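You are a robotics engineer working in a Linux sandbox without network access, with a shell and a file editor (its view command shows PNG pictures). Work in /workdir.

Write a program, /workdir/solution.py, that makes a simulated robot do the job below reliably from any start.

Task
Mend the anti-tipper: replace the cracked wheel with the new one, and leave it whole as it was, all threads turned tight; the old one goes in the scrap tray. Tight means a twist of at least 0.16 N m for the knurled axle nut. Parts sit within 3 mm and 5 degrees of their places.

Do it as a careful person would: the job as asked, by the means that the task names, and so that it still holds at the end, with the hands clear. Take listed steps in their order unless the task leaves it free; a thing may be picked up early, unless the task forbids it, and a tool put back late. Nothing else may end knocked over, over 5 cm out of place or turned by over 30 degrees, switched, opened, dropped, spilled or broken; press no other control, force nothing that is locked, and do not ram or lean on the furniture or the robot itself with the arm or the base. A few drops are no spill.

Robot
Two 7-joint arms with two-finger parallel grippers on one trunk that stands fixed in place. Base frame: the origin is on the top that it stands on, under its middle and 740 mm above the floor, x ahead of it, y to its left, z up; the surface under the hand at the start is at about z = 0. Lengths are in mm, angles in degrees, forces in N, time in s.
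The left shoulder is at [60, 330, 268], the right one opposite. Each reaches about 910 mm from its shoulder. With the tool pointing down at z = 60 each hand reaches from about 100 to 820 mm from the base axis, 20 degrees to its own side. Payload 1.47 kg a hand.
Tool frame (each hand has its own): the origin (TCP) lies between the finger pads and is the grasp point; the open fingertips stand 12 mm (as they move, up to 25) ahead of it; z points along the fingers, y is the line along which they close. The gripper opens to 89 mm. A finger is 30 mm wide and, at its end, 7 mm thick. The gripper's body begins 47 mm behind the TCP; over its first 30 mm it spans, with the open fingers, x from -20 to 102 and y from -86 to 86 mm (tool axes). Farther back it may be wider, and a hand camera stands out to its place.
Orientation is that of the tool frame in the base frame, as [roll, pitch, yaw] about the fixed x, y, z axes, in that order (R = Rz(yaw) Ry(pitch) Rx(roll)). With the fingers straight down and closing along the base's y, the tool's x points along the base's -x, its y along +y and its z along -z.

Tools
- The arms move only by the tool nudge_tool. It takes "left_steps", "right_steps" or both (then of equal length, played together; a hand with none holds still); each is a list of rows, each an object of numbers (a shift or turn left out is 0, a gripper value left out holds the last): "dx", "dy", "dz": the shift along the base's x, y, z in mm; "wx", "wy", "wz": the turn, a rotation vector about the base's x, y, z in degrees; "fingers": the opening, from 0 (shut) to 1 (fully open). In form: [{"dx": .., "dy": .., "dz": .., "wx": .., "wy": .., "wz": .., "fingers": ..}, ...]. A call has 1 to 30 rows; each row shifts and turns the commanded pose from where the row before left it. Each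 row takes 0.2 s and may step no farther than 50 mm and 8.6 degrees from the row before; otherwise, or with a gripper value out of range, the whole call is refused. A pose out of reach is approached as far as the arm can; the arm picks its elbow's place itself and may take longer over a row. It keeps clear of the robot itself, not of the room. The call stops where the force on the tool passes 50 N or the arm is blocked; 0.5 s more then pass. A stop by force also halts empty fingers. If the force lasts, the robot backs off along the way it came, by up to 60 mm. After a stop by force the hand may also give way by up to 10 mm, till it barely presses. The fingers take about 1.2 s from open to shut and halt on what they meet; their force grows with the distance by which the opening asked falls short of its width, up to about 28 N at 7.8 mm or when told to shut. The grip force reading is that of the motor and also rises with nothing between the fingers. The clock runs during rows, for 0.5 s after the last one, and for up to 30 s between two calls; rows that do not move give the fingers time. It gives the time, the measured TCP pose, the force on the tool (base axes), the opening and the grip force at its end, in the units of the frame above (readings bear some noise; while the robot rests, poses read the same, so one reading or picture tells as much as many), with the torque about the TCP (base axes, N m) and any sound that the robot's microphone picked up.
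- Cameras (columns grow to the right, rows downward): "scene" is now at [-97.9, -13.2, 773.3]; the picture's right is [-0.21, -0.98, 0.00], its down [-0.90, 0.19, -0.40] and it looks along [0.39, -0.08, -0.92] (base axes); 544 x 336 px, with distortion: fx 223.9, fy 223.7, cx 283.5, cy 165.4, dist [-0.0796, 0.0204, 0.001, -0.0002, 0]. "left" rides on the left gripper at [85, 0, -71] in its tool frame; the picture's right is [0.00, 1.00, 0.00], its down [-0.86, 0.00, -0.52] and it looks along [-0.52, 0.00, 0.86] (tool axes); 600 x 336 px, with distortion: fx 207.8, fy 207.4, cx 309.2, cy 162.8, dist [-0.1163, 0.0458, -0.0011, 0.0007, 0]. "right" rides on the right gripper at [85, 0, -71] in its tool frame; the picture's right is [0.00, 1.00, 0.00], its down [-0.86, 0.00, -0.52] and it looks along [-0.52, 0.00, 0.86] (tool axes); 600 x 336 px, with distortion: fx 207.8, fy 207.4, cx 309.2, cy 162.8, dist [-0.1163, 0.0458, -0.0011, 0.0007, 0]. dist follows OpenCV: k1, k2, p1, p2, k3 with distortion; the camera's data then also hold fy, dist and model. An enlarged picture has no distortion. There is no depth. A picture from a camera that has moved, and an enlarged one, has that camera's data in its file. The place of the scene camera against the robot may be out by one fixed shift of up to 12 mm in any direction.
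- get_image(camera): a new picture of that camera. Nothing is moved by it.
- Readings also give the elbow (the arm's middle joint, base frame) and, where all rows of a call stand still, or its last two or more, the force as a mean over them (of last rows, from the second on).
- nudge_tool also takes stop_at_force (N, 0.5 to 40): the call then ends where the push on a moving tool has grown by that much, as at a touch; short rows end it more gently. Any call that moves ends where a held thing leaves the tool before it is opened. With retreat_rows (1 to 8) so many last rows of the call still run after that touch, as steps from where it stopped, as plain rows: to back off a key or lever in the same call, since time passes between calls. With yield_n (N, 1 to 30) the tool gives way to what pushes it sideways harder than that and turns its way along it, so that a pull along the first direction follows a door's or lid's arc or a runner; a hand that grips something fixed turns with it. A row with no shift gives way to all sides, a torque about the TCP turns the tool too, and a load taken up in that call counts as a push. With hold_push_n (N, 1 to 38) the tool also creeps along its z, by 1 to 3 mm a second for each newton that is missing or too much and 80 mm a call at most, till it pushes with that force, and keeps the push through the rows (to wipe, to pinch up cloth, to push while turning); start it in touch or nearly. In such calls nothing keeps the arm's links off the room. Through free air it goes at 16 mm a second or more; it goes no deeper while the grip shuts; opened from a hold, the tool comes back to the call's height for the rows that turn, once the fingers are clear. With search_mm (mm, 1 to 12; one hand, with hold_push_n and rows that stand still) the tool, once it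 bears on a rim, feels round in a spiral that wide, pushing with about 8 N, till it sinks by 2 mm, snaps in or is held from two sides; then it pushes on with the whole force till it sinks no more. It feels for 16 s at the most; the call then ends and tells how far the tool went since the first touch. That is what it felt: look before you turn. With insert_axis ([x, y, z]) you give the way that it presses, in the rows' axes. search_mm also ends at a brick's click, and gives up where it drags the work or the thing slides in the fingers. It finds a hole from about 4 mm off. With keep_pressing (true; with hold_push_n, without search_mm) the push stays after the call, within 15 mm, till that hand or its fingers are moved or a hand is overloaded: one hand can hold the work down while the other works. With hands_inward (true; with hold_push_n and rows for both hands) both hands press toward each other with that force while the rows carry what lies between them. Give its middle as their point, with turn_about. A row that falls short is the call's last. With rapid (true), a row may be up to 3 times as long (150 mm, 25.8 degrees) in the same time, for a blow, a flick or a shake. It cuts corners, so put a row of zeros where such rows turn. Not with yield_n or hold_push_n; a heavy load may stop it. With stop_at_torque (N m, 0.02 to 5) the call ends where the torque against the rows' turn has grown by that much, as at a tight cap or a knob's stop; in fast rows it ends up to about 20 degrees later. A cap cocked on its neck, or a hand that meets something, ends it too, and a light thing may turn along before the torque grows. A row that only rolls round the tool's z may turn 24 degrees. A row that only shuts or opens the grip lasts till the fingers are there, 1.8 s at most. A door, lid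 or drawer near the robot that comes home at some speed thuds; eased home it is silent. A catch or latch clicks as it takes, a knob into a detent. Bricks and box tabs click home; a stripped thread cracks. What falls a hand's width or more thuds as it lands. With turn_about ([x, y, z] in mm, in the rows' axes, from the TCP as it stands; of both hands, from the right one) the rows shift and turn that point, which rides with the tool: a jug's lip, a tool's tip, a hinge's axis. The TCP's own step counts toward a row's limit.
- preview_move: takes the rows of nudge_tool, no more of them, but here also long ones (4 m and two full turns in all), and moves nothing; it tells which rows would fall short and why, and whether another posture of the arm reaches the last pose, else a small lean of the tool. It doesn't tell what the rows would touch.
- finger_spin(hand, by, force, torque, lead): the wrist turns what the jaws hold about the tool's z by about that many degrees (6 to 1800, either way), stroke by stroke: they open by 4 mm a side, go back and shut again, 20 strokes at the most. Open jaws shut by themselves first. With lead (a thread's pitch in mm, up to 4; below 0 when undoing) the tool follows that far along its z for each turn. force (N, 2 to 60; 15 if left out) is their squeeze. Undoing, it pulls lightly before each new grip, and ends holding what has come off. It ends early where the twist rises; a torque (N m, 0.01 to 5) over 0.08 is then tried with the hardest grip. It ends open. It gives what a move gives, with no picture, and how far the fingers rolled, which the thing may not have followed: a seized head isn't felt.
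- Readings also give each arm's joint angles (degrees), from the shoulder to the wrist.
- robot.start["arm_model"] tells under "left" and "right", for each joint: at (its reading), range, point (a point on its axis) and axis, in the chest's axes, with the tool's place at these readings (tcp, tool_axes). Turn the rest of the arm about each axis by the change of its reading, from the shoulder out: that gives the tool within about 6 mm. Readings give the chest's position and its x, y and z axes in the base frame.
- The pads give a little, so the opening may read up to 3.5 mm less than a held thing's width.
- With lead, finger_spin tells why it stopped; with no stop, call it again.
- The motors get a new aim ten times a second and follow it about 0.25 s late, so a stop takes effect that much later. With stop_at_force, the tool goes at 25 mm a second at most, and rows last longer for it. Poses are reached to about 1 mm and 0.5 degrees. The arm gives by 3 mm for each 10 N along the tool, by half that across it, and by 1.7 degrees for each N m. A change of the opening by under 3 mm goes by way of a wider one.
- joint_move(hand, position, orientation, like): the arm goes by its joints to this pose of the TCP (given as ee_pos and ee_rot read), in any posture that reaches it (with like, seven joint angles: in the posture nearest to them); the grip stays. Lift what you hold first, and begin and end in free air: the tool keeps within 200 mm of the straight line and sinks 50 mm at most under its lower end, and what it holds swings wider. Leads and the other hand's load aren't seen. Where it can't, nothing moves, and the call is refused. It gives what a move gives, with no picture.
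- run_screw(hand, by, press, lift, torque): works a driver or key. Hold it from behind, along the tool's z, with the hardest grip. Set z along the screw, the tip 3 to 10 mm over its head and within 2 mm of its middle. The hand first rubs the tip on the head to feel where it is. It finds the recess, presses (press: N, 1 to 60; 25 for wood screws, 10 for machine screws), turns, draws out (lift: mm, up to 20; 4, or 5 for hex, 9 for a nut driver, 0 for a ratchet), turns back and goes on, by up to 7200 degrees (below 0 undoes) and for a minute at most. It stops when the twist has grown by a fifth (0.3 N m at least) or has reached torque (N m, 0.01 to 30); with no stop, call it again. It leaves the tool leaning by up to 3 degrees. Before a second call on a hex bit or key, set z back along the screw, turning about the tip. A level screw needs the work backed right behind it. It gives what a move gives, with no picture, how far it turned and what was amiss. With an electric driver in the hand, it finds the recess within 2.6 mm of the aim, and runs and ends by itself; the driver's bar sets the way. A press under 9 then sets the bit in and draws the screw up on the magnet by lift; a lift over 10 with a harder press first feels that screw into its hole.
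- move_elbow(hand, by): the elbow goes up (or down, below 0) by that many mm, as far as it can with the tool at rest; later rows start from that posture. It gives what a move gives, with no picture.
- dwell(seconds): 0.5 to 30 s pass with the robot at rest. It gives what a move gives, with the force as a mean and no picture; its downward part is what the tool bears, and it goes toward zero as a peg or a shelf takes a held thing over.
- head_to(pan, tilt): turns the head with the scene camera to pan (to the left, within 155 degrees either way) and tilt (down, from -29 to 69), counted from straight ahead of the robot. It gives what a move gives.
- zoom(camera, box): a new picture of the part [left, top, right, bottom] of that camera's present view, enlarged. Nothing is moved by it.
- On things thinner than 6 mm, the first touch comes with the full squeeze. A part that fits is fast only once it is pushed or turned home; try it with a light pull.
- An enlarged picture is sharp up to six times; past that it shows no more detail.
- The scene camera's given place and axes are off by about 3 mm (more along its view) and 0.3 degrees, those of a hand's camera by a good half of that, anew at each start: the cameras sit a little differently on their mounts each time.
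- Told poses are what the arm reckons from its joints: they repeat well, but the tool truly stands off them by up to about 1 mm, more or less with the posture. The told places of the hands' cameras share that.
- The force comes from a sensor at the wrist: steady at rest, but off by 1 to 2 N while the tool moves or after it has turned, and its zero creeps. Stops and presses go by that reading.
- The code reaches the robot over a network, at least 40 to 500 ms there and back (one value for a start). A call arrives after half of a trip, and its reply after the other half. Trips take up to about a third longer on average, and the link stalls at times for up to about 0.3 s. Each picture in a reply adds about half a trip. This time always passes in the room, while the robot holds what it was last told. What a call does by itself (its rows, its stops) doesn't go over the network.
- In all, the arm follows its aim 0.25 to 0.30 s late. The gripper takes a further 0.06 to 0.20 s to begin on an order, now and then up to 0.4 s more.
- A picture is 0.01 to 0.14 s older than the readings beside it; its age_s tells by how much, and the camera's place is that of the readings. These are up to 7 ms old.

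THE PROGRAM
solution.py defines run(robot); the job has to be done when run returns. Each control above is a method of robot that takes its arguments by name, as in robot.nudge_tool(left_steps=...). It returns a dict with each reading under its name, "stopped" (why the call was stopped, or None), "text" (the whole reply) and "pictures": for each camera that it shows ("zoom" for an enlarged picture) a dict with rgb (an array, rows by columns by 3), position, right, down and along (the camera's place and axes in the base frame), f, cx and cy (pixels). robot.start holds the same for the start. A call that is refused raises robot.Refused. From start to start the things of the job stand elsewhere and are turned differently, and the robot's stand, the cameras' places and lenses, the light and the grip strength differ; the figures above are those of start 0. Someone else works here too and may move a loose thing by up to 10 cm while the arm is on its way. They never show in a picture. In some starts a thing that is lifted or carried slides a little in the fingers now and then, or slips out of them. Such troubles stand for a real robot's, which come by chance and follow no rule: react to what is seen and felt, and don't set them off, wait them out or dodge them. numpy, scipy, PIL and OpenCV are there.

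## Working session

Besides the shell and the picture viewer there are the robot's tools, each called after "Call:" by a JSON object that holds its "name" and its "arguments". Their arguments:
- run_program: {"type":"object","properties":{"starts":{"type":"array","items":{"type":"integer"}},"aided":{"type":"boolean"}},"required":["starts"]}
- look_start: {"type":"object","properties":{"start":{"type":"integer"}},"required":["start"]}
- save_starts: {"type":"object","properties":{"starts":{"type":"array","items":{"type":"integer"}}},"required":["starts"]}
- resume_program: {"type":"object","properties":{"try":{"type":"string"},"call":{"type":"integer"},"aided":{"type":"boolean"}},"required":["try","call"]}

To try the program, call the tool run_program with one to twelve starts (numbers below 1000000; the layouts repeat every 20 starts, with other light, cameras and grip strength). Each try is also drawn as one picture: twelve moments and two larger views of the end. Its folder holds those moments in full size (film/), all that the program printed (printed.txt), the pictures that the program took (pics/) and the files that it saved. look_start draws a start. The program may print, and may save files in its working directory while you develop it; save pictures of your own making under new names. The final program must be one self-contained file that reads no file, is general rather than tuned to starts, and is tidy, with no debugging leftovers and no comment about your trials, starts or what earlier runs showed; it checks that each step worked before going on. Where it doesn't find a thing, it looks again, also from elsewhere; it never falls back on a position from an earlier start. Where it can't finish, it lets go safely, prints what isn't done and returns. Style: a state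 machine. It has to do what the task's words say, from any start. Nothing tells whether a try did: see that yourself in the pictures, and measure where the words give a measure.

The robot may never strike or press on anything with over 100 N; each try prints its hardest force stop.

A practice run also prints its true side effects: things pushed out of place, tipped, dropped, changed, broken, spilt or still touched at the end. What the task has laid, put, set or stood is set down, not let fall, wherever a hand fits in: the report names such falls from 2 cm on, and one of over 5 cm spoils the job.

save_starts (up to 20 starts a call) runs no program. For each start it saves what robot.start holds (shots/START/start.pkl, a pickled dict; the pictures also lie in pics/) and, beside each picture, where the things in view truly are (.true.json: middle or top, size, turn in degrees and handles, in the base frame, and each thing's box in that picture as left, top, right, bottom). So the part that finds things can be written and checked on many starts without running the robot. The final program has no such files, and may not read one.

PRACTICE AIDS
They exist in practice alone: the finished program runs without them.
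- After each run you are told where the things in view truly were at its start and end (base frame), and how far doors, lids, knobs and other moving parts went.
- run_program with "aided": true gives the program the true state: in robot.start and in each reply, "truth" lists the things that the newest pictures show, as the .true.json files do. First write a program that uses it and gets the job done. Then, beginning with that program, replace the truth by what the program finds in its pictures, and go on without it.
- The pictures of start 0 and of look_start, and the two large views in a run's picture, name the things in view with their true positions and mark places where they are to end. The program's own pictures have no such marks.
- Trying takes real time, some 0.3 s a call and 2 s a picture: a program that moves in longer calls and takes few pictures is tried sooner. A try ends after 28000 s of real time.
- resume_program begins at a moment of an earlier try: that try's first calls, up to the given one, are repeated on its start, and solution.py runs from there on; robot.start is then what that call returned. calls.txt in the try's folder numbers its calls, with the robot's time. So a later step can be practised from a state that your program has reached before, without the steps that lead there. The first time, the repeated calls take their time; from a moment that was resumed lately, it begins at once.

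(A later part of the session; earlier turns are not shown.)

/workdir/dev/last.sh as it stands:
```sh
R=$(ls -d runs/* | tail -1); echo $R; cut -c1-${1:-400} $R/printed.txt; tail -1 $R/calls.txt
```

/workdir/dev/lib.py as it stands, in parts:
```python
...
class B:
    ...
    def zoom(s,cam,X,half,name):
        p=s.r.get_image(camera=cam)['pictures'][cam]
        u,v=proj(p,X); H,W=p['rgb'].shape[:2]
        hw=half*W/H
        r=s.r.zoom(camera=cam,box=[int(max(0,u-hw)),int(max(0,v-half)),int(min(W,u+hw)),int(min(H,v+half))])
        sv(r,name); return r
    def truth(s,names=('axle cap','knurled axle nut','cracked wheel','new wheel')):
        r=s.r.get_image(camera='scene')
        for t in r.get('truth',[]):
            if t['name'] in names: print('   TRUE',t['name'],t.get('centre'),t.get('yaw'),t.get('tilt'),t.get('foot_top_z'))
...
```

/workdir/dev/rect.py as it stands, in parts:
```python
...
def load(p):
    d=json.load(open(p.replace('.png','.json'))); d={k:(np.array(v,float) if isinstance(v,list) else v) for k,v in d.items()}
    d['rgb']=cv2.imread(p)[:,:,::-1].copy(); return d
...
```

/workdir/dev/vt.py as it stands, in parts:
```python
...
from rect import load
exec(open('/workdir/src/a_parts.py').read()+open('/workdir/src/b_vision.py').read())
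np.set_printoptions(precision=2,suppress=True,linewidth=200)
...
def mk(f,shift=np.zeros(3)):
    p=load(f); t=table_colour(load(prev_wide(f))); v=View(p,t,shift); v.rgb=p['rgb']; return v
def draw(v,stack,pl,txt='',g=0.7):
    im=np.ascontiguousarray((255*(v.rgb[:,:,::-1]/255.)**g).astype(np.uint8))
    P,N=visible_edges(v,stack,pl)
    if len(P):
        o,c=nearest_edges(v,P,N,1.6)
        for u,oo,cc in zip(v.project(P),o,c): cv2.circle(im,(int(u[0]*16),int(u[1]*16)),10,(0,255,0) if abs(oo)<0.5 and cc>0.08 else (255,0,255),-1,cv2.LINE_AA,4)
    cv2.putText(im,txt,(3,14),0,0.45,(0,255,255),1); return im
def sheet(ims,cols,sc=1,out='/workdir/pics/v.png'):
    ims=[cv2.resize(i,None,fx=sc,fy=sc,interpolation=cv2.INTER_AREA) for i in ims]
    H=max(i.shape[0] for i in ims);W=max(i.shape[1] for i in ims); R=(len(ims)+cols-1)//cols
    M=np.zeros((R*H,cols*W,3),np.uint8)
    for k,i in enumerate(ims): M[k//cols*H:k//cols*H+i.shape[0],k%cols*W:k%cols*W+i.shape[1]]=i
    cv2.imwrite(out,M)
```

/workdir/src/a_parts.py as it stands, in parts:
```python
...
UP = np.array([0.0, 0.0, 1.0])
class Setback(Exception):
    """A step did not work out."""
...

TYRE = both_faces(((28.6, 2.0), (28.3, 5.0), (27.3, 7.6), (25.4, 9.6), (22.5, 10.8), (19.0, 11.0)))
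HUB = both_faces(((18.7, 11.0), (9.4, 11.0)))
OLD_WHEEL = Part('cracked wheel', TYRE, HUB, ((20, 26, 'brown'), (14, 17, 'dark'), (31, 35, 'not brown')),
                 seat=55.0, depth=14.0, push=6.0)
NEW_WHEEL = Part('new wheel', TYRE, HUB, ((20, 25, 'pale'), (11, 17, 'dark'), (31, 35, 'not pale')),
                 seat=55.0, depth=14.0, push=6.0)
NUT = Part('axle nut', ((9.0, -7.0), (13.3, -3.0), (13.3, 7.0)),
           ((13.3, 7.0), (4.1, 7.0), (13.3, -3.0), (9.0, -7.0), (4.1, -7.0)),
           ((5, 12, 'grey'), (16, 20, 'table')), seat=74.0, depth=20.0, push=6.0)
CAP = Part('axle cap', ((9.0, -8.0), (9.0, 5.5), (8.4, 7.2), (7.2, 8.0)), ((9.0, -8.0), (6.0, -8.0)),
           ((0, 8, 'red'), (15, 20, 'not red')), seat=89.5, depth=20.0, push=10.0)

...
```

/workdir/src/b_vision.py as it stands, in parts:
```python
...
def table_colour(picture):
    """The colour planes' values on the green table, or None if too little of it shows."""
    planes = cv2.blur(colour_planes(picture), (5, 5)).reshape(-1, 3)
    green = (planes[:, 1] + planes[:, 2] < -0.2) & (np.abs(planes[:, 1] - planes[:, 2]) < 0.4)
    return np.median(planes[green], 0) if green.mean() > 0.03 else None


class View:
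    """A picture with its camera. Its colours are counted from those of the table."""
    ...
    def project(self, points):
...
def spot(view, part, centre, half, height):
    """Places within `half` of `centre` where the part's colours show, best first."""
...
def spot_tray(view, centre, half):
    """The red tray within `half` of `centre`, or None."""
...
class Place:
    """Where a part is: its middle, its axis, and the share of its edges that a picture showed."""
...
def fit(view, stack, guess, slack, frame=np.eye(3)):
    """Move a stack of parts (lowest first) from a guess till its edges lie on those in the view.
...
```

View /workdir/pics/v.png

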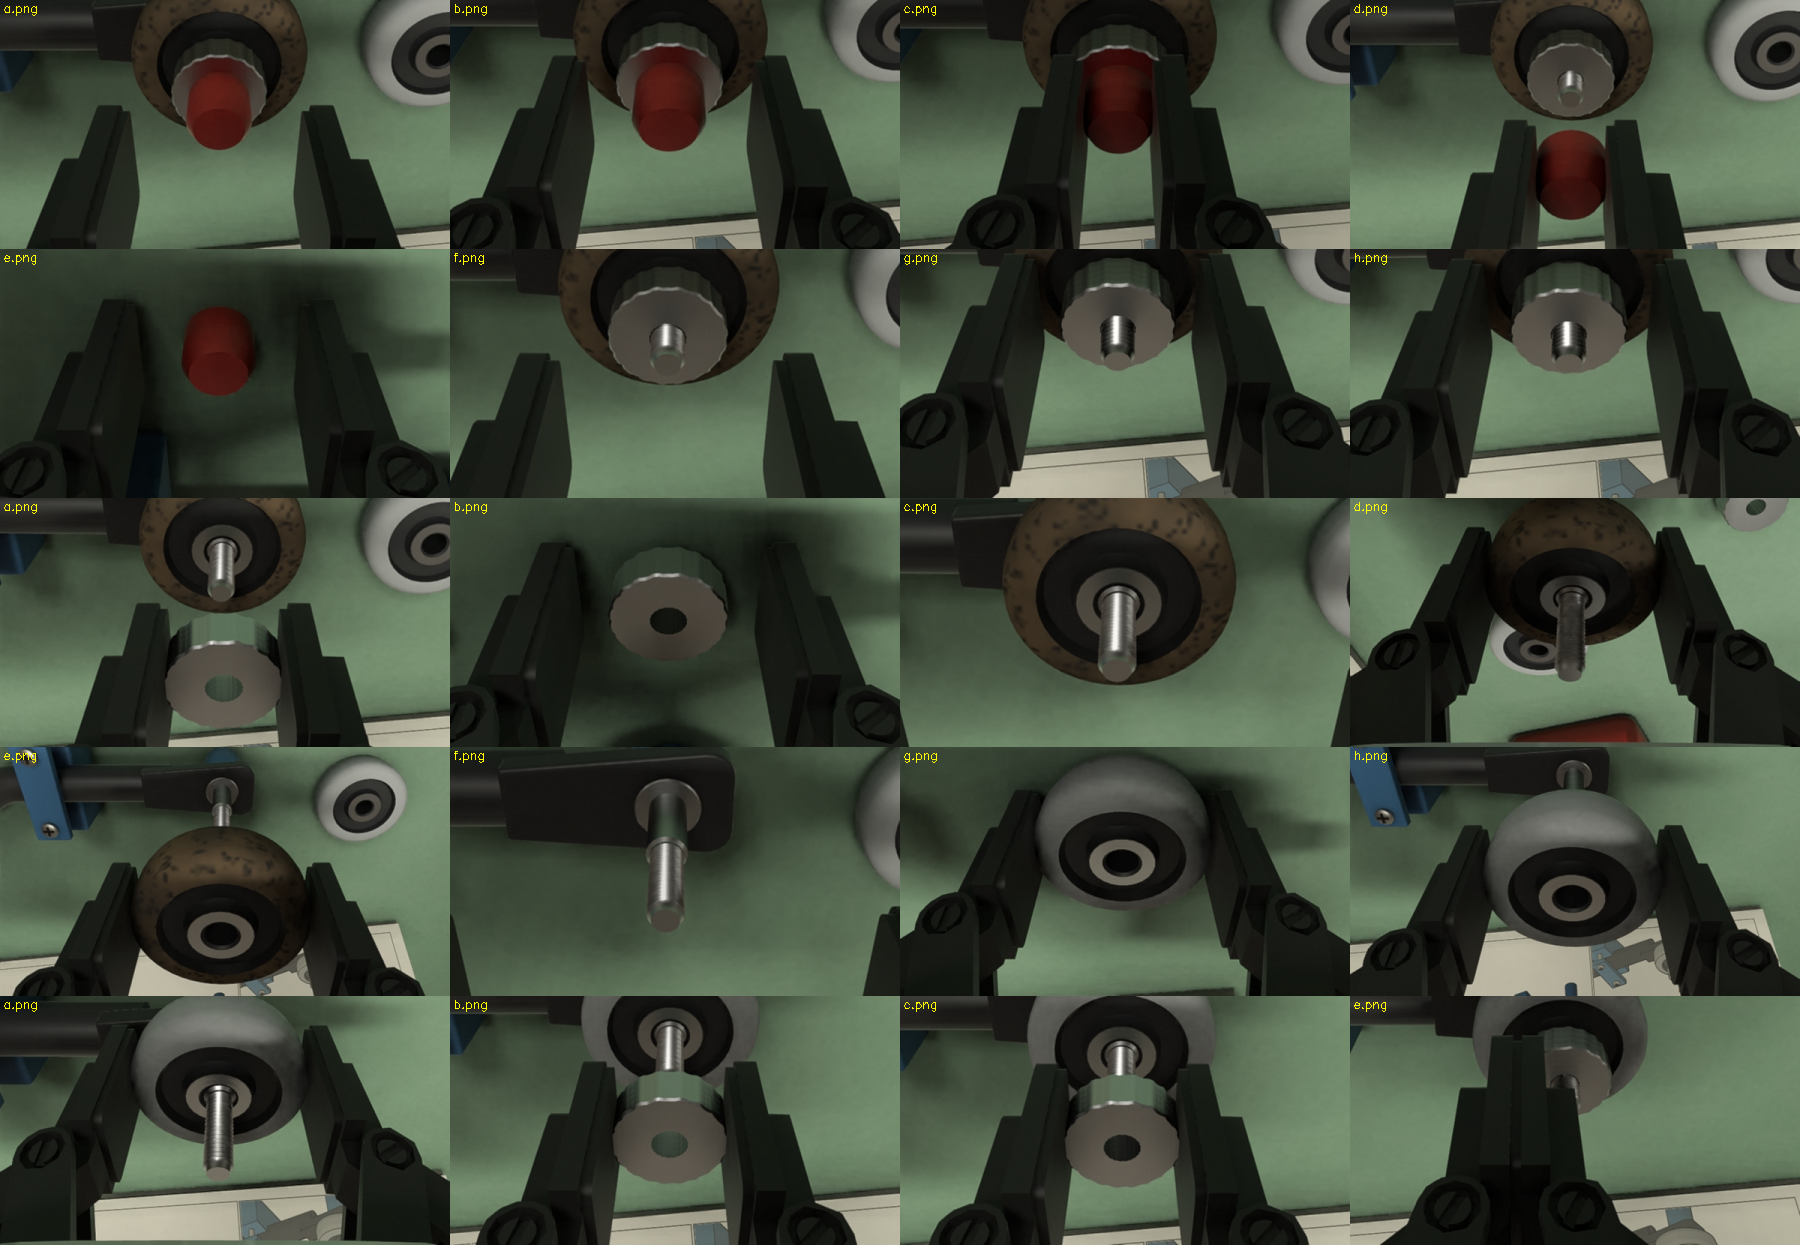

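```bash
cd /workdir && python3 - <<'E'
exec(open('dev/vt.py').read())
ims=[]
for s in range(1,11):
    f=sorted(glob.glob(f'runs/013_start{s}/pics/*zoom.png'))
    T=json.load(open(f'runs/013_start{s}/truth.json')); T={t['name']:t for t in T} if isinstance(T,list) else T
    ax=np.array(T['cracked wheel']['centre']); nw=np.array(T['new wheel']['centre'])
    if s>4:
        v=mk(f[1]); a=spot(v,OLD_WHEEL,(200,0),400,55); n=spot(v,NEW_WHEEL,(200,0),400,11); tr=spot_tray(v,(200,0),300)
        print(s,'axle',[(round(float(c),2),(p-ax)[:2]) for c,p in a[:2]],'new',[(round(float(c),2),(p-nw)[:2]) for c,p in n[:2]],'tray',tr)
    R=[]
    for k in (3,4):
        v=mk(f[k]); a=spot(v,OLD_WHEEL,ax,25,55)
        pl=fit(v,[OLD_WHEEL,NUT,CAP],Place(a[0][1] if a else ax,UP),(5,5,10,.3,.3,.3))
        R.append(pl.centre-ax)
        if s in(1,4,9) and k==4: ims.append(cv2.resize(draw(v,[OLD_WHEEL,NUT,CAP],pl)[:,130:470],None,fx=1.7,fy=1.7,interpolation=cv2.INTER_CUBIC))
    print('    ',*R,'%.2f'%pl.match)
sheet(ims,3)
E
```

```text
     [-0.83  1.75  5.56] [-0.77  1.66  4.56] 0.71
     [ 0.41 -0.14  2.35] [ 0.27 -0.43  1.  ] 0.72
     [-1.12  1.06  4.51] [-1.53  0.83  3.07] 0.70
     [-2.69 -2.72  7.19] [-2.93 -2.63  5.93] 0.67
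5 axle [(0.41, array([-16.,  -2.]))] new [(0.99, array([-13.,  -4.])), (0.24, array([110., -42.]))] tray Tray(centre=array([ 32., 176.]), yaw=18)
     [0.92 0.4  5.31] [ 0.83 -1.84  6.35] 0.62
6 axle [(0.51, array([-15.,  -2.]))] new [(0.97, array([-12.,  -3.])), (0.16, array([226.,   2.]))] tray Tray(centre=array([264., 228.]), yaw=102)
     [-0.55  0.25  3.29] [-0.53  0.12  2.07] 0.69
7 axle [(0.55, array([-7.,  2.]))] new [(0.98, array([-6.,  2.]))] tray Tray(centre=array([166.,  60.]), yaw=108)
     [0.36 3.04 4.76] [-0.06  2.94  3.68] 0.71
8 axle [(0.4, array([-17.,  -3.]))] new [(0.95, array([-14.,  -3.]))] tray Tray(centre=array([256., 270.]), yaw=102)
     [0.3  3.13 2.81] [-0.    3.45  1.83] 0.73
9 axle [(0.45, array([-10.,  10.]))] new [(0.96, array([-8.,  8.]))] tray None
     [0.33 1.12 3.52] [ 0.22 -1.03  4.01] 0.67
10 axle [(0.47, array([-6., -1.]))] new [(0.96, array([-2., -2.])), (0.26, array([230., -78.]))] tray Tray(centre=array([ 84., 160.]), yaw=69)
     [1.   1.81 3.87] [1.05 1.69 2.66] 0.70
```

View /workdir/pics/v.png

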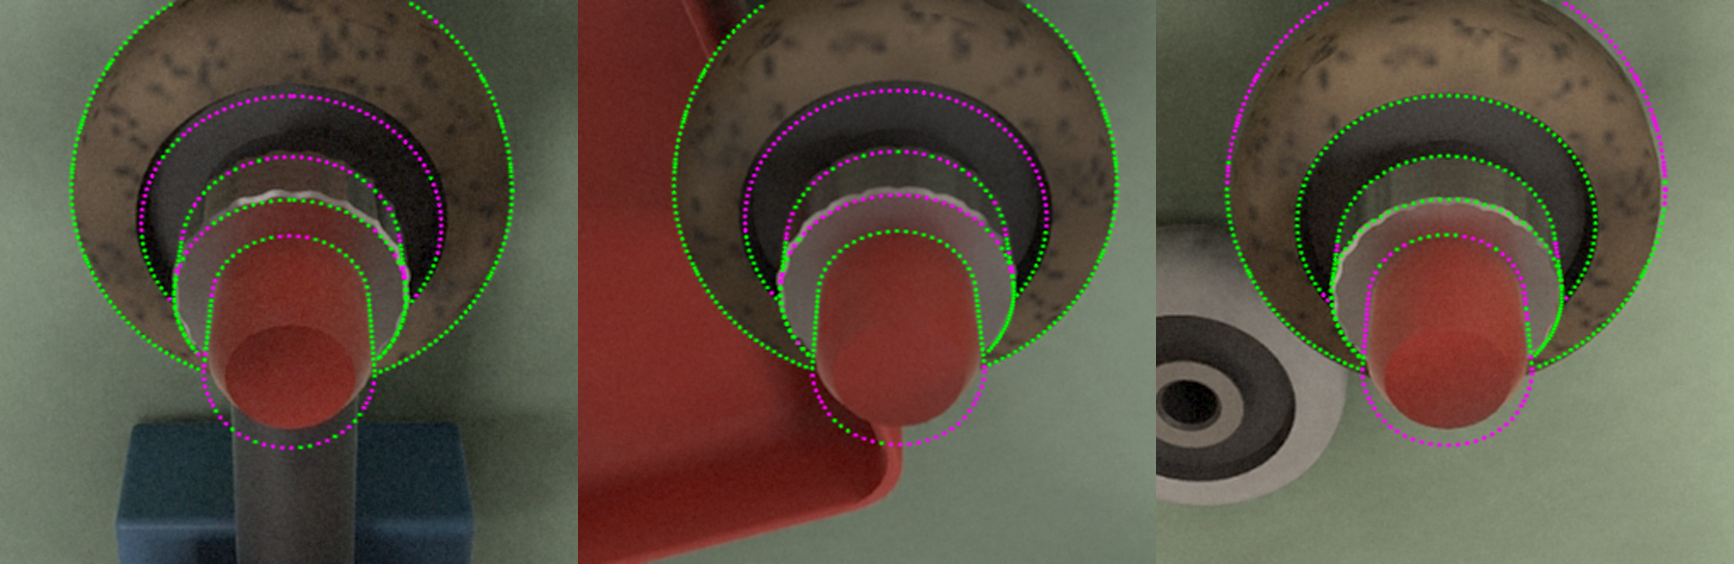

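```bash
cd /workdir && python3 - <<'E'
import re
s=open('src/a_parts.py').read()
s=s.replace("((28.6, 2.0), (28.3, 5.0), (27.3, 7.6), (25.4, 9.6), (22.5, 10.8), (19.0, 11.0))","((28.8, 2.5), (28.4, 5.5), (27.4, 7.8), (25.4, 9.7), (22.5, 10.7), (19.3, 11.0))")
s=s.replace("(18.7, 11.0), (9.4, 11.0)","(19.3, 11.0), (9.4, 11.0)")
s=s.replace("((9.0, -8.0), (9.0, 5.5), (8.4, 7.2), (7.2, 8.0)), ((9.0, -8.0), (6.0, -8.0))","((8.8, -7.7), (8.8, 4.8), (6.8, 7.7)), ((8.8, -7.7), (6.0, -7.7))")
s=s.replace("seat=89.5","seat=89.4").replace("13.3","13.5")
open('src/a_parts.py','w').write(s)
E
python3 - <<'E'
exec(open('dev/vt.py').read())
ims=[]
for s in range(1,11):
    f=sorted(glob.glob(f'runs/013_start{s}/pics/*zoom.png'))
    T=json.load(open(f'runs/013_start{s}/truth.json')); T={t['name']:t for t in T} if isinstance(T,list) else T
    ax=np.array(T['cracked wheel']['centre'])
    R=[]
    for k in (3,4):
        v=mk(f[k]); a=spot(v,OLD_WHEEL,ax,25,55)
        pl=fit(v,[OLD_WHEEL,NUT,CAP],Place(a[0][1] if a else ax,UP),(5,5,10,.3,.3,.3))
        R.append(pl.centre-ax)
        if s in(1,9) and k==4: ims.append(draw(v,[OLD_WHEEL,NUT,CAP],pl))
    print('    ',*R,'%.2f'%pl.match)
def zs(r): return sorted(glob.glob(f'runs/{r}_start0/pics/*zoom.png'))
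A=zs('006');B=zs('008')[-8:];C=zs('009')[-4:]
print(len(A),len(zs('008')))
for f,st,c in [(A[3],[NUT],(250,-100,74)),(A[4],[CAP],(180,-170,7.7)),(A[5],[NUT],(250,-100,74)),(B[1],[NUT],(170,-100,7)),(B[2],[OLD_WHEEL],(250,-100,55)),(B[6],[NEW_WHEEL],(271,-8,11)),(C[0],[NEW_WHEEL],(250,-100,55)),(C[1],[NUT],(250,-100,105)),(A[3],[CAP],None),(A[1],[CAP],(250,-100,89.4))]:
    v=mk(f)
    if c is None: c=v.position+[85,0,-91]
    c=np.array(c,float); sp=spot(v,st[0],c,20,c[2])
    pl=fit(v,st,Place(c,UP),(5,5,5,5,5,5)); t='%s %s tilt %.1f m %.2f'%(st[0].name,pl.centre-c,pl.tilt,pl.match); print(t,[(round(float(a),2),(b-c)[:2]) for a,b in sp])
    ims.append(draw(v,st,pl,t))
sheet(ims,3)
E
```

```text
     [-0.83  1.18  3.79] [-0.73  1.32  3.02] 0.91
     [ 0.42 -0.7   0.58] [ 0.26 -0.95 -0.75] 0.90
     [-1.12  0.54  2.81] [-1.48  0.8   1.96] 0.92
     [-2.72 -2.29  5.59] [-2.95 -2.43  4.65] 0.96
     [0.81 1.12 3.28] [0.85 0.58 2.68] 0.88
     [-0.55 -0.28  1.49] [-0.47  0.21  0.94] 0.91
     [0.35 2.49 3.04] [-0.05  2.63  2.18] 0.93
     [0.3  2.62 1.23] [-0.01  3.2   0.54] 0.91
     [0.29 1.69 1.87] [0.23 0.89 0.9 ] 0.83
     [1.02 1.26 2.15] [1.09 1.56 1.45] 0.91
8 9
axle nut [-4.02 -1.81  1.79] tilt 0.4 m 0.97 [(0.3, array([-3., -9.])), (0.3, array([-4.,  7.]))]
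axle cap [-0.93 -1.96 -2.53] tilt 0.4 m 0.99 [(1.0, array([-8., -2.]))]
axle nut [-3.5  -1.93  1.24] tilt 0.8 m 0.96 [(0.43, array([ 0., -2.]))]
axle nut [-2.43 -1.93 -1.02] tilt 1.0 m 0.96 [(0.99, array([-4., -1.]))]
cracked wheel [-2.85 -1.95  0.27] tilt 2.2 m 0.87 [(0.64, array([-4., -2.]))]
new wheel [-2.53 -0.98 -1.17] tilt 1.8 m 0.81 [(0.8, array([-5., -1.]))]
new wheel [-2.4  -2.28 -0.79] tilt 1.9 m 0.86 [(0.58, array([-5., -2.]))]
axle nut [-1.98 -1.71 -0.32] tilt 1.2 m 0.93 [(0.8, array([-2., -2.]))]
axle cap [ 0.77 -1.68 -3.39] tilt 1.0 m 0.93 [(0.99, array([-9., -1.]))]
axle cap [-1.16 -1.99 -2.28] tilt 0.4 m 0.96 [(0.97, array([-12.,  -2.]))]
```

View /workdir/pics/v.png

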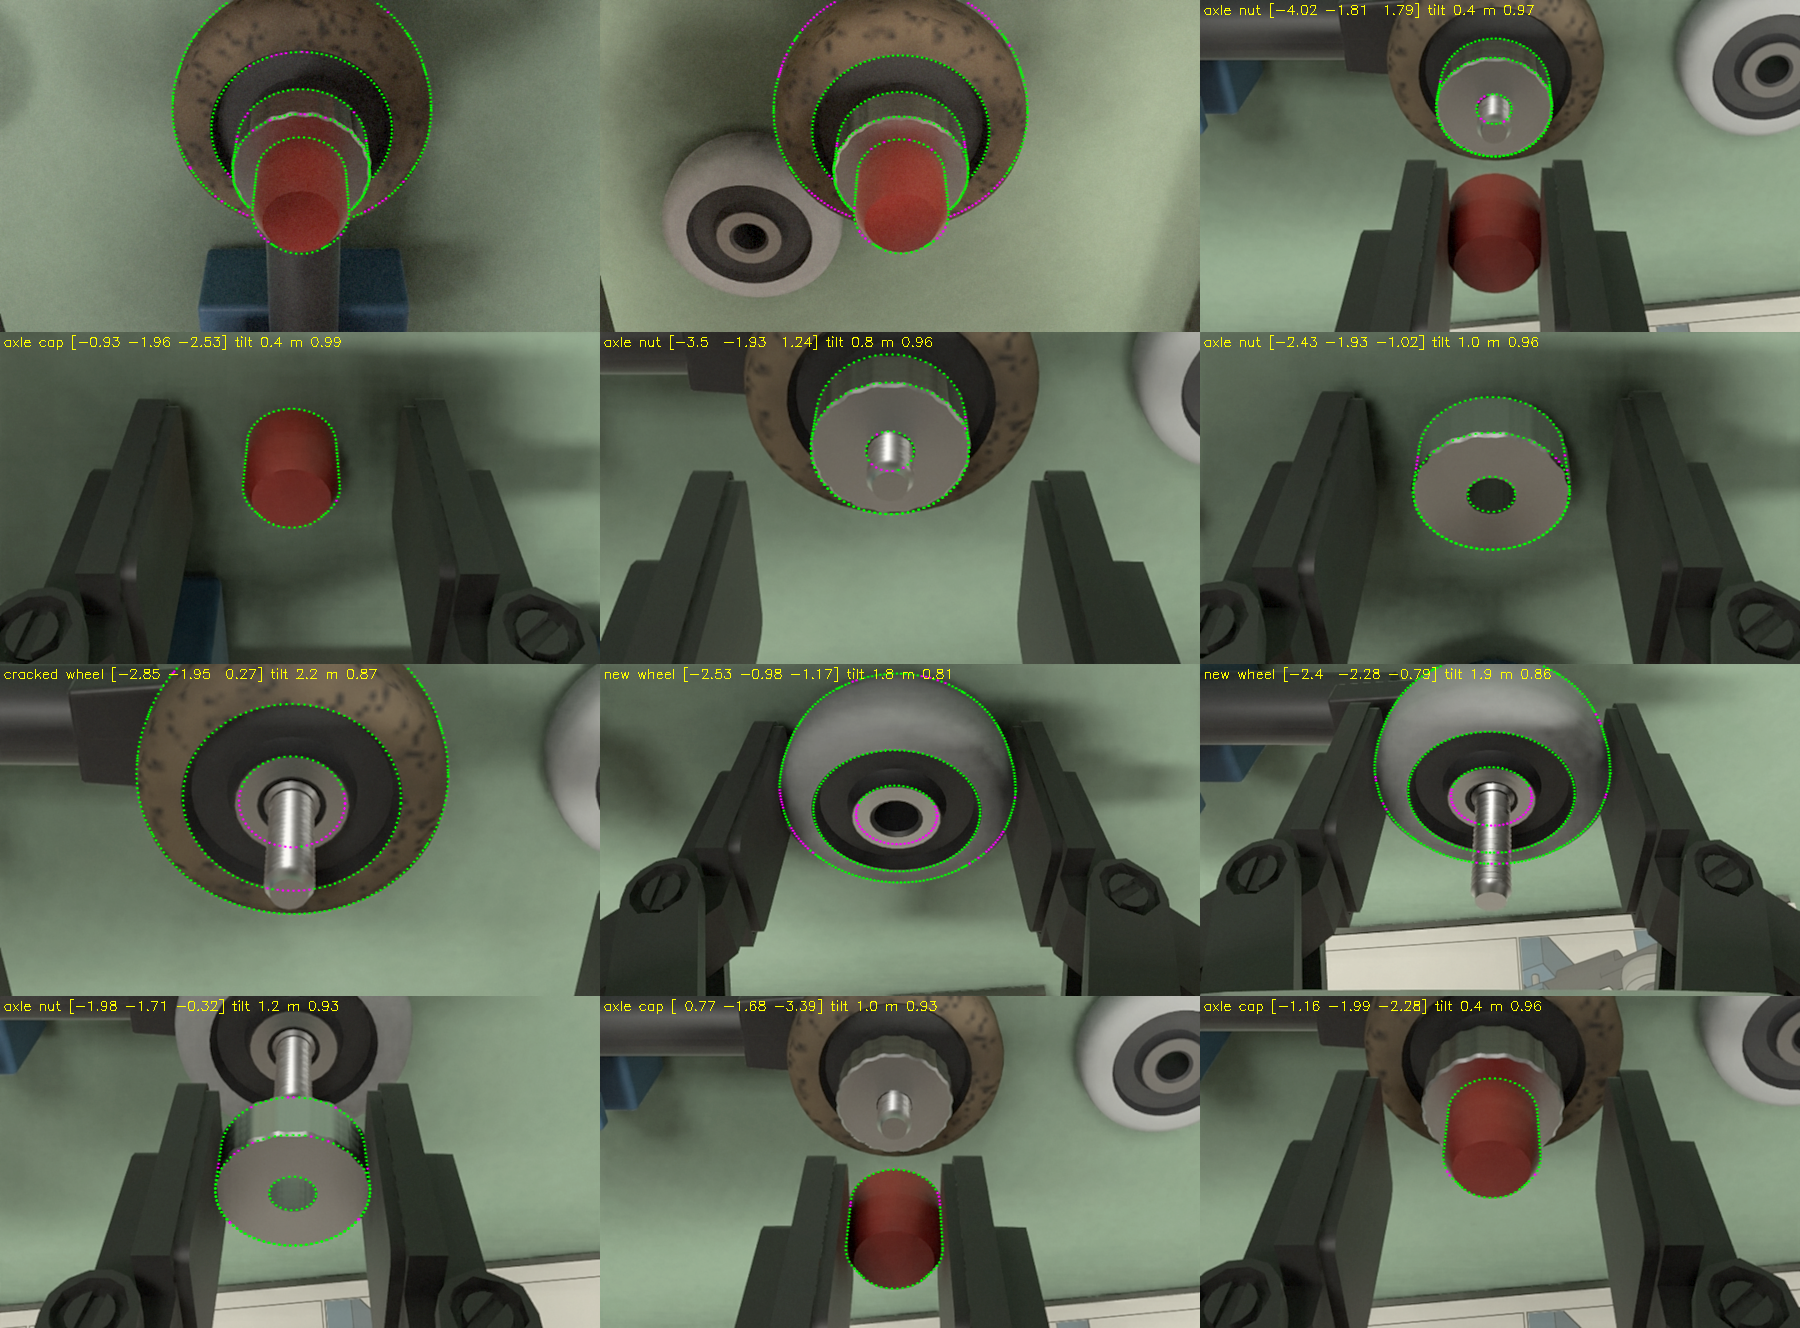

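```bash
cd /workdir && python3 - <<'E'
import json,glob
for s in range(20):
    for f in sorted(glob.glob(f'shots/{s}/pics/*scene.true.json')):
        d=json.load(open(f)); L=d if isinstance(d,list) else d.get('things',d)
        for t in L:
            if t['name']=='scrap tray' and 'centre' not in t: print(s,t)
E
cat > src/c_arm.py <<'E'
# ---------------------------------------------------------------------------- moving

FULL_OPENING = 89.0
TRAVEL_Z = 145.0        # TCP height at which fingers and load clear the work
WRIST_RANGE = 150.0     # the hand's heading stays this near to the arm's own direction


def orientation(pose):
    return Rotation.from_euler('xyz', pose[..., 3:] + [180, 0, 0], degrees=True)


def to_base(pose, points):
    return pose[:3] + orientation(pose).apply(points)


def with_z(pose, z):
    return np.r_[pose[:2], z, pose[3:]]


def near_angle(angle, reference):
    return reference + (angle - reference + 180) % 360 - 180


def fingertip(opening):
    """How far the fingertips stand ahead of the TCP."""
    return np.interp(opening, [30, 45, 57, 70, 89], [25.2, 23.8, 21.8, 18.6, 12.5])


def rows_between(start, goal, step, turn=8.2):
    count = max(np.linalg.norm(goal[:3] - start[:3]) / step, np.abs(goal[3:] - start[3:]).sum() / turn, 1)
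    way = np.linspace(start, goal, int(np.ceil(count)) + 1)
    turned = orientation(way)
    steps = np.hstack([np.diff(way[:, :3], axis=0), (turned[1:] * turned[:-1].inv()).as_rotvec(degrees=True)])
    return [dict(zip(('dx', 'dy', 'dz', 'wx', 'wy', 'wz'), row)) for row in steps.tolist()]


class Camera:
    """A camera, with the colour that the table has in it and the error of its told place."""

    def __init__(self, robot, name):
        self.robot, self.name = robot, name
        self.error = np.zeros(3)
        self.table = None
        self.learn_colour(robot.start['pictures']['scene'])

    def learn_colour(self, picture):
        table = table_colour(picture)
        self.table = self.table if table is None else table

    def wide(self, turn=np.eye(3)):
        picture = self.robot.get_image(camera=self.name)['pictures'][self.name]
        self.learn_colour(picture)
        return View(picture, self.table, -turn @ self.error)

    def close_up(self, wide, points, turn=np.eye(3)):
        """An enlarged view of the part of the wide view that holds the points."""
        pixels = np.clip(wide.project(points), 0, wide.size)
        low, high = pixels.min(0), pixels.max(0)
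        half = wide.size / 2 * np.clip(((high - low) / wide.size).max(), 1 / 6, 1)
        middle = np.clip((low + high) / 2, half, wide.size - half)
        box = [int(edge) for edge in (*(middle - half), *(middle + half))]
        return View(self.robot.zoom(camera=self.name, box=box)['pictures']['zoom'], self.table, -turn @ self.error)


class Arm:
    def __init__(self, robot, name):
        self.robot, self.name = robot, name
        model = robot.start['arm_model'][name]
        self.shoulder = np.array(model['point'][0][:2])
        self.wrist_sense = -np.sign(np.dot(model['axis'][6], model['tool_axes'][2]))
        self.home = np.array([300, np.sign(self.shoulder[1]) * 360, 350, 0, 0, 0])
        self.camera = Camera(robot, name)
        self.reply = robot.start
        self.aim = self.pose
        self.load = None

    def read(self, key):
        return np.asarray(self.reply[f'{self.name}_{key}'], float)

    def bearing(self, point):
        return np.degrees(np.arctan2(point[1] - self.shoulder[1], point[0] - self.shoulder[0]))

    @property
    def pose(self):
        position, (roll, lean, heading) = self.read('ee_pos'), self.read('ee_rot')
        wound = self.bearing(position) + self.wrist_sense * self.read('joint angles')[6]
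        return np.r_[position, near_angle(roll, 180) - 180, lean, near_angle(heading, wound)]

    def wound(self, pose):
        """The pose with its heading wound to suit this arm's wrist, or None if the wrist can't take it."""
        bearing = self.bearing(pose)
        heading = near_angle(pose[5], bearing)
        return np.r_[pose[:5], heading] if abs(heading - bearing) <= WRIST_RANGE else None

    def holds(self, part):
        return abs(self.read('opening') + 1 - 2 * part.radius) < 3.5

    def nudge(self, rows, **options):
        self.reply = self.robot.nudge_tool(**{f'{self.name}_steps': rows}, **options)
        if self.load and not self.holds(self.load):
            part, self.load, self.aim = self.load, None, self.pose
            raise Setback(f'the {part.name} has left the fingers')
        return not self.reply['stopped']

    def move(self, goal, step=None, **options):
        """Go straight to a pose; tells whether the hand got there."""
        rows = rows_between(self.aim, goal, step or (20 if self.load else 45))
        free = all(self.nudge(rows[i:i + 30], **options) for i in range(0, len(rows), 30))
        miss = np.abs(self.pose - goal)
        arrived = free and miss[:3].max() < 4 and miss[3:].max() < 3
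        self.aim = goal if arrived else self.pose
        return arrived

    def go(self, goal, **options):
        if not self.move(goal, **options):
            raise Setback(f'the {self.name} hand was held up')

    def routes(self, goal):
        """Ways up, across and down to a pose: the direct one, and one round the front of the trunk."""
        height = max(goal[2], TRAVEL_Z)
        up, over = with_z(self.aim, max(self.aim[2], height)), with_z(goal, height)
        front = np.r_[230, np.clip(goal[1], -150, 150), height, 0, 0, goal[5]]
        return [up, with_z(goal, up[2]), over], [up, with_z(front, up[2]), front, over]

    def reaches(self, way):
        rows = [row for a, b in zip([self.aim, *way], way) for row in rows_between(a, b, 600, 120)]
        return 'every row is in reach' in self.robot.preview_move(**{f'{self.name}_steps': rows})['text']

    def route_over(self, goal):
        """A way to travel height over the pose, from which the hand can get down to it; or None."""
        return next((way for way in self.routes(goal) if self.reaches([*way, goal])), None)
E
cat > dev/e14.py <<'E'

def run(robot):
    arms=[Arm(robot,n) for n in('left','right')]
    for a in arms:
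        a.go(with_z(a.aim,350)); a.go(a.home)
    for p in ([79,227,25],[32,146,30],[44,179,30],[85,162,30],[103,-30,25],[150,0,68]):
      for a in arms:
        print(p,a.name)
        for lean in ((0,15,-15,-30,-45) if p[1]>100 else (0,)):
            out=''
            for h in range(-180,180,30):
                c=np.r_[p,0,lean,h]; c[:3]+=np.array([0,0,-14])-orientation(c).apply([0,0,14]); g=a.wound(c)
                if g is None: out+=' '; continue
                r=a.routes(g); out+='D' if a.reaches([*r[0],g]) else 'v' if a.reaches([*r[1],g]) else '.'
            print('  %4d |%s|'%(lean,out))
E
cat src/a_parts.py src/b_vision.py src/c_arm.py dev/e14.py > solution.py
```

```text
0 {'name': 'scrap tray', 'top': [233.0, 183.0, 4.0], 'size': [134.0, 104.0], 'yaw': -69.0}
1 {'name': 'scrap tray', 'top': [163.0, 34.0, 4.0], 'size': [134.0, 104.0], 'yaw': -8.0}
2 {'name': 'scrap tray', 'top': [147.0, 138.0, 4.0], 'size': [134.0, 104.0], 'yaw': -65.0}
3 {'name': 'scrap tray', 'top': [294.0, 137.0, 4.0], 'size': [134.0, 104.0], 'yaw': -95.0}
4 {'name': 'scrap tray', 'top': [219.0, 83.0, 4.0], 'size': [134.0, 104.0], 'yaw': 109.0}
5 {'name': 'scrap tray', 'top': [44.0, 179.0, 4.0], 'size': [134.0, 104.0], 'yaw': 19.0}
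6 {'name': 'scrap tray', 'top': [276.0, 232.0, 4.0], 'size': [134.0, 104.0], 'yaw': -78.0}
7 {'name': 'scrap tray', 'top': [169.0, 59.0, 4.0], 'size': [134.0, 104.0], 'yaw': -73.0}
8 {'name': 'scrap tray', 'top': [272.0, 276.0, 4.0], 'size': [134.0, 104.0], 'yaw': -79.0}
9 {'name': 'scrap tray', 'top': [32.0, 146.0, 4.0], 'size': [134.0, 104.0], 'yaw': 87.0}
10 {'name': 'scrap tray', 'top': [85.0, 162.0, 4.0], 'size': [134.0, 104.0], 'yaw': -109.0}
11 {'name': 'scrap tray', 'top': [214.0, 253.0, 4.0], 'size': [134.0, 104.0], 'yaw': -96.0}
12 {'name': 'scrap tray', 'top': [239.0, 142.0, 4.0], 'size': [134.0, 104.0], 'yaw': 50.0}
13 {'name': 'scrap tray', 'top': [331.0, -95.0, 4.0], 'size': [134.0, 104.0], 'yaw': 78.0}
14 {'name': 'scrap tray', 'top': [69.0, 146.0, 4.0], 'size': [134.0, 104.0], 'yaw': -97.0}
15 {'name': 'scrap tray', 'top': [93.0, 166.0, 4.0], 'size': [134.0, 104.0], 'yaw': -99.0}
16 {'name': 'scrap tray', 'top': [143.0, 140.0, 4.0], 'size': [134.0, 104.0], 'yaw': 102.0}
17 {'name': 'scrap tray', 'top': [105.0, 166.0, 4.0], 'size': [134.0, 104.0], 'yaw': -82.0}
18 {'name': 'scrap tray', 'top': [274.0, 160.0, 4.0], 'size': [134.0, 104.0], 'yaw': -80.0}
19 {'name': 'scrap tray', 'top': [140.0, 123.0, 4.0], 'size': [134.0, 104.0], 'yaw': -111.0}
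```

Call:
{"name": "run_program", "arguments": {"starts": [9], "aided": true}}

```text
start 9: the program crashed; ended at 12 s after 4 calls; force stops 0; side effects: none; picture: runs/018_start9/film.png
truly, at the start (base frame, mm): new wheel middle [247.0, 115.0, 11.0], turned 51.0 degrees; knurled axle nut middle [200.0, 50.0, 74.0], turned -90.0 degrees; axle cap middle [200.0, 50.0, 89.0], turned -90.0 degrees; cracked wheel middle [200.0, 50.0, 55.0], turned -90.0 degrees; scrap tray top [32.0, 146.0, 4.0], turned 87.0 degrees; safety goggles middle [490.0, 380.0, 37.0], turned -96.0 degrees; angle bracket middle [385.0, 370.0, 30.0], turned -65.0 degrees; wheel leaflet middle [540.0, -1.0, 133.0], turned -94.0 degrees; sanding block middle [380.0, 520.0, 15.0], turned -78.0 degrees; glue bottle middle [480.0, 550.0, 88.0], turned -80.0 degrees; box of wood screws middle [615.0, 370.0, 26.0], turned -85.0 degrees; duct tape middle [600.0, 530.0, 24.0], turned -90.0 degrees
truly, at the end (base frame, mm): new wheel middle [247.0, 115.0, 11.0], turned 51.0 degrees; knurled axle nut middle [200.0, 50.0, 74.0], turned -90.0 degrees; axle cap middle [200.0, 50.0, 89.0], turned -90.0 degrees; cracked wheel middle [200.0, 50.0, 55.0], turned -90.0 degrees; scrap tray top [32.0, 146.0, 4.0], turned 87.0 degrees; angle bracket middle [385.0, 370.0, 30.0], turned -65.0 degrees; safety goggles middle [490.0, 380.0, 37.0], turned -96.0 degrees; marker pen middle [385.0, -340.0, 9.0], turned -82.0 degrees; nail brush middle [380.0, -490.0, 17.0], turned -100.0 degrees; sanding block middle [380.0, 520.0, 15.0], turned -78.0 degrees; glue bottle middle [480.0, 550.0, 88.0], turned -80.0 degrees; masking tape middle [490.0, -290.0, 13.0], turned -90.0 degrees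; spring clamp middle [502.0, -459.0, 12.0], turned -85.0 degrees; oil can middle [600.0, -459.0, 93.0], turned -75.0 degrees
[79, 227, 25] left
Traceback (most recent call last):
  File "solution.py", line 430, in run
    c=np.r_[p,0,lean,h]; c[:3]+=np.array([0,0,-14])-orientation(c).apply([0,0,14]); g=a.wound(c)
                         ^^^^^^^^^^^^^^^^^^^^^^^^^^^^^^^^^^^^^^^^^^^^^^^^^^^^^^^^^
numpy._core._exceptions._UFuncOutputCastingError: Cannot cast ufunc 'add' output from dtype('float64') to dtype('int64') with casting rule 'same_kind'
```

```bash
cd /workdir && sed -i 's/c=np.r_\[p,0,lean,h\]/c=np.r_[p,0.,lean,h]/' dev/e14.py && cat src/a_parts.py src/b_vision.py src/c_arm.py dev/e14.py > solution.py
```

```text
(no output)
```

Call:
{"name": "resume_program", "arguments": {"try": "runs/018_start9", "call": 0, "aided": true}}

```text
refused: call: 1 to 4 in that try
```

```bash
cd /workdir && sh dev/last.sh 100 | tr '\n' ' ' | sed 's/ \[/\n[/g'
```

```text
runs/018_start9
```

Call:
{"name": "run_program", "arguments": {"starts": [9], "aided": true}}

```text
start 9: the program ran to its end; ended at 153 s after 772 calls; force stops 0; side effects: none; picture: runs/019_start9/film.png
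truly, at the start (base frame, mm): new wheel middle [247.0, 115.0, 11.0], turned 51.0 degrees; knurled axle nut middle [200.0, 50.0, 74.0], turned -90.0 degrees; axle cap middle [200.0, 50.0, 89.0], turned -90.0 degrees; cracked wheel middle [200.0, 50.0, 55.0], turned -90.0 degrees; scrap tray top [32.0, 146.0, 4.0], turned 87.0 degrees; safety goggles middle [490.0, 380.0, 37.0], turned -96.0 degrees; angle bracket middle [385.0, 370.0, 30.0], turned -65.0 degrees; wheel leaflet middle [540.0, -1.0, 133.0], turned -94.0 degrees; sanding block middle [380.0, 520.0, 15.0], turned -78.0 degrees; glue bottle middle [480.0, 550.0, 88.0], turned -80.0 degrees; box of wood screws middle [615.0, 370.0, 26.0], turned -85.0 degrees; duct tape middle [600.0, 530.0, 24.0], turned -90.0 degrees
truly, at the end (base frame, mm): new wheel middle [247.0, 115.0, 11.0], turned 51.0 degrees; knurled axle nut middle [200.0, 50.0, 74.0], turned -90.0 degrees; axle cap middle [200.0, 50.0, 89.0], turned -90.0 degrees; cracked wheel middle [200.0, 50.0, 55.0], turned -90.0 degrees; scrap tray top [32.0, 146.0, 4.0], turned 87.0 degrees; angle bracket middle [385.0, 370.0, 30.0], turned -65.0 degrees; marker pen middle [385.0, -340.0, 9.0], turned -82.0 degrees; safety goggles middle [490.0, 380.0, 37.0], turned -96.0 degrees; nail brush middle [380.0, -490.0, 17.0], turned -100.0 degrees; sanding block middle [380.0, 520.0, 15.0], turned -78.0 degrees; glue bottle middle [480.0, 550.0, 88.0], turned -80.0 degrees; masking tape middle [490.0, -290.0, 13.0], turned -90.0 degrees; spring clamp middle [502.0, -459.0, 12.0], turned -85.0 degrees; oil can middle [600.0, -459.0, 93.0], turned -75.0 degrees
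[79, 227, 25] left
     0 |.........  .|
    15 |.........  .|
   -15 |.........  .|
   -30 |.........  .|
   -45 |........D  .|
[79, 227, 25] right
     0 |..  ........|
    15 |..  ........|
   -15 |..  ........|
   -30 |..  ........|
   -45 |..  ........|
[32, 146, 30] left
     0 |DDDDDvv.  DD|
    15 |DDD.DDv.  ..|
   -15 |D.....DD  DD|
   -30 |D....vDD  DD|
   -45 |D....DDv  DD|
[32, 146, 30] right
     0 |.v.  v......|
    15 |.vD  vv.....|
   -15 |v..  ..v....|
   -30 |v..  .v..DDD|
   -45 |v..  .....DD|
[44, 179, 30] left
     0 |........  ..|
    15 |.DDDDD..  ..|
   -15 |.......D  DD|
   -30 |.......D  DD|
   -45 |......DD  DD|
[44, 179, 30] right
     0 |...  .......|
    15 |...  .......|
   -15 |...  .......|
   -30 |...  .......|
   -45 |v..  ....DD.|
[85, 162, 30] left
     0 |.........  .|
    15 |DDDDDDD..  .|
   -15 |D.....DDD  D|
   -30 |D.....DDD  D|
   -45 |D.....DD.  D|
[85, 162, 30] right
     0 |..  ..v.....|
    15 |..  DDvv....|
   -15 |vv  ....v...|
   -30 |vv  ...vvDDD|
   -45 |D.  .....DDD|
[103, -30, 25] left
     0 |.D..DDDD.  .|
[103, -30, 25] right
     0 |.D  DDDD..D.|
[150, 0, 68] left
     0 |DDDDDDDDD  D|
[150, 0, 68] right
     0 |DD  DDDDDDDD|
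```

```bash
cd /workdir && cat > dev/e14.py <<'E'

def run(robot):
    import collections,re
    arms=[Arm(robot,n) for n in('left','right')]
    p=[79,227,25.]
    for a in arms:
        a.nudge([dict(fingers=70/89)])
        why=collections.Counter()
        print(p,a.name)
        for roll,lean in ((0,24),(0,-15),(0,-30),(0,-45),(0,-60),(15,0),(-15,0),(15,15),(-15,15),(15,-20),(-15,-20)):
            out=''
            for h in range(-180,180,15):
                c=np.r_[p,roll,lean,h]; c[:3]+=np.array([0,0,-11])-orientation(c).apply([0,0,14]); g=a.wound(c)
                if g is None: out+=' '; continue
                r=a.routes(g); way=[*r[1],g]
                rows = [row for x, y in zip([a.aim, *way], way) for row in rows_between(x, y, 600, 120)]
                t=robot.preview_move(**{a.name+'_steps':rows})['text']
                if 'every row' in t: out+='v'
                elif a.reaches([*r[0],g]): out+='D'
                else:
                    last='short: row %d '%len(rows) in t
                    out+=('m' if 'meet' in t else 'j') if last else '.'
                    why[re.sub(r'[-\d.]+','#',t)[:260]]+=1
            print('  %4d %4d |%s|'%(roll,lean,out))
        for w,n in why.most_common(3): print(n,w)
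E
cat src/a_parts.py src/b_vision.py src/c_arm.py dev/e14.py > solution.py
```

```text
(no output)
```

Call:
{"name": "resume_program", "arguments": {"try": "runs/019_start9", "call": 4, "aided": true}}

```text
start 9: the program crashed; ended at 12 s after 0 calls; force stops 0; side effects: none; picture: runs/020_start9/film.png
truly, at the start (base frame, mm): new wheel middle [247.0, 115.0, 11.0], turned 51.0 degrees; knurled axle nut middle [200.0, 50.0, 74.0], turned -90.0 degrees; axle cap middle [200.0, 50.0, 89.0], turned -90.0 degrees; cracked wheel middle [200.0, 50.0, 55.0], turned -90.0 degrees; scrap tray top [32.0, 146.0, 4.0], turned 87.0 degrees; safety goggles middle [490.0, 380.0, 37.0], turned -96.0 degrees; angle bracket middle [385.0, 370.0, 30.0], turned -65.0 degrees; wheel leaflet middle [540.0, -1.0, 133.0], turned -94.0 degrees; sanding block middle [380.0, 520.0, 15.0], turned -78.0 degrees; glue bottle middle [480.0, 550.0, 88.0], turned -80.0 degrees; box of wood screws middle [615.0, 370.0, 26.0], turned -85.0 degrees; duct tape middle [600.0, 530.0, 24.0], turned -90.0 degrees
truly, at the end (base frame, mm): new wheel middle [247.0, 115.0, 11.0], turned 51.0 degrees; knurled axle nut middle [200.0, 50.0, 74.0], turned -90.0 degrees; axle cap middle [200.0, 50.0, 89.0], turned -90.0 degrees; cracked wheel middle [200.0, 50.0, 55.0], turned -90.0 degrees; scrap tray top [32.0, 146.0, 4.0], turned 87.0 degrees; angle bracket middle [385.0, 370.0, 30.0], turned -65.0 degrees; marker pen middle [385.0, -340.0, 9.0], turned -82.0 degrees; safety goggles middle [490.0, 380.0, 37.0], turned -96.0 degrees; nail brush middle [380.0, -490.0, 17.0], turned -100.0 degrees; sanding block middle [380.0, 520.0, 15.0], turned -78.0 degrees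; glue bottle middle [480.0, 550.0, 88.0], turned -80.0 degrees; masking tape middle [490.0, -290.0, 13.0], turned -90.0 degrees; spring clamp middle [502.0, -459.0, 12.0], turned -85.0 degrees; oil can middle [600.0, -459.0, 93.0], turned -75.0 degrees
Traceback (most recent call last):
  File "solution.py", line 422, in run
    arms=[Arm(robot,n) for n in('left','right')]
          ~~~^^^^^^^^^
  File "solution.py", line 359, in __init__
    self.camera = Camera(robot, name)
                  ~~~~~~^^^^^^^^^^^^^
  File "solution.py", line 331, in __init__
    self.learn_colour(robot.start['pictures']['scene'])
                      ~~~~~~~~~~~~~~~~~~~~~~~^^^^^^^^^
KeyError: 'scene'
```

```bash
cd /workdir && python3 - <<'E'
s=open('src/c_arm.py').read()
s=s.replace("""        self.table = None
        self.learn_colour(robot.start['pictures']['scene'])

    def learn_colour(self, picture):
        table = table_colour(picture)
        self.table = self.table if table is None else table
""","""        self.table = np.array([4.7, -0.16, -0.2], np.float32)
""").replace("""        self.learn_colour(picture)
""","""        table = table_colour(picture)
        self.table = self.table if table is None else table
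""")
open('src/c_arm.py','w').write(s)
E
cat src/a_parts.py src/b_vision.py src/c_arm.py dev/e14.py > solution.py
```

```text
(no output)
```

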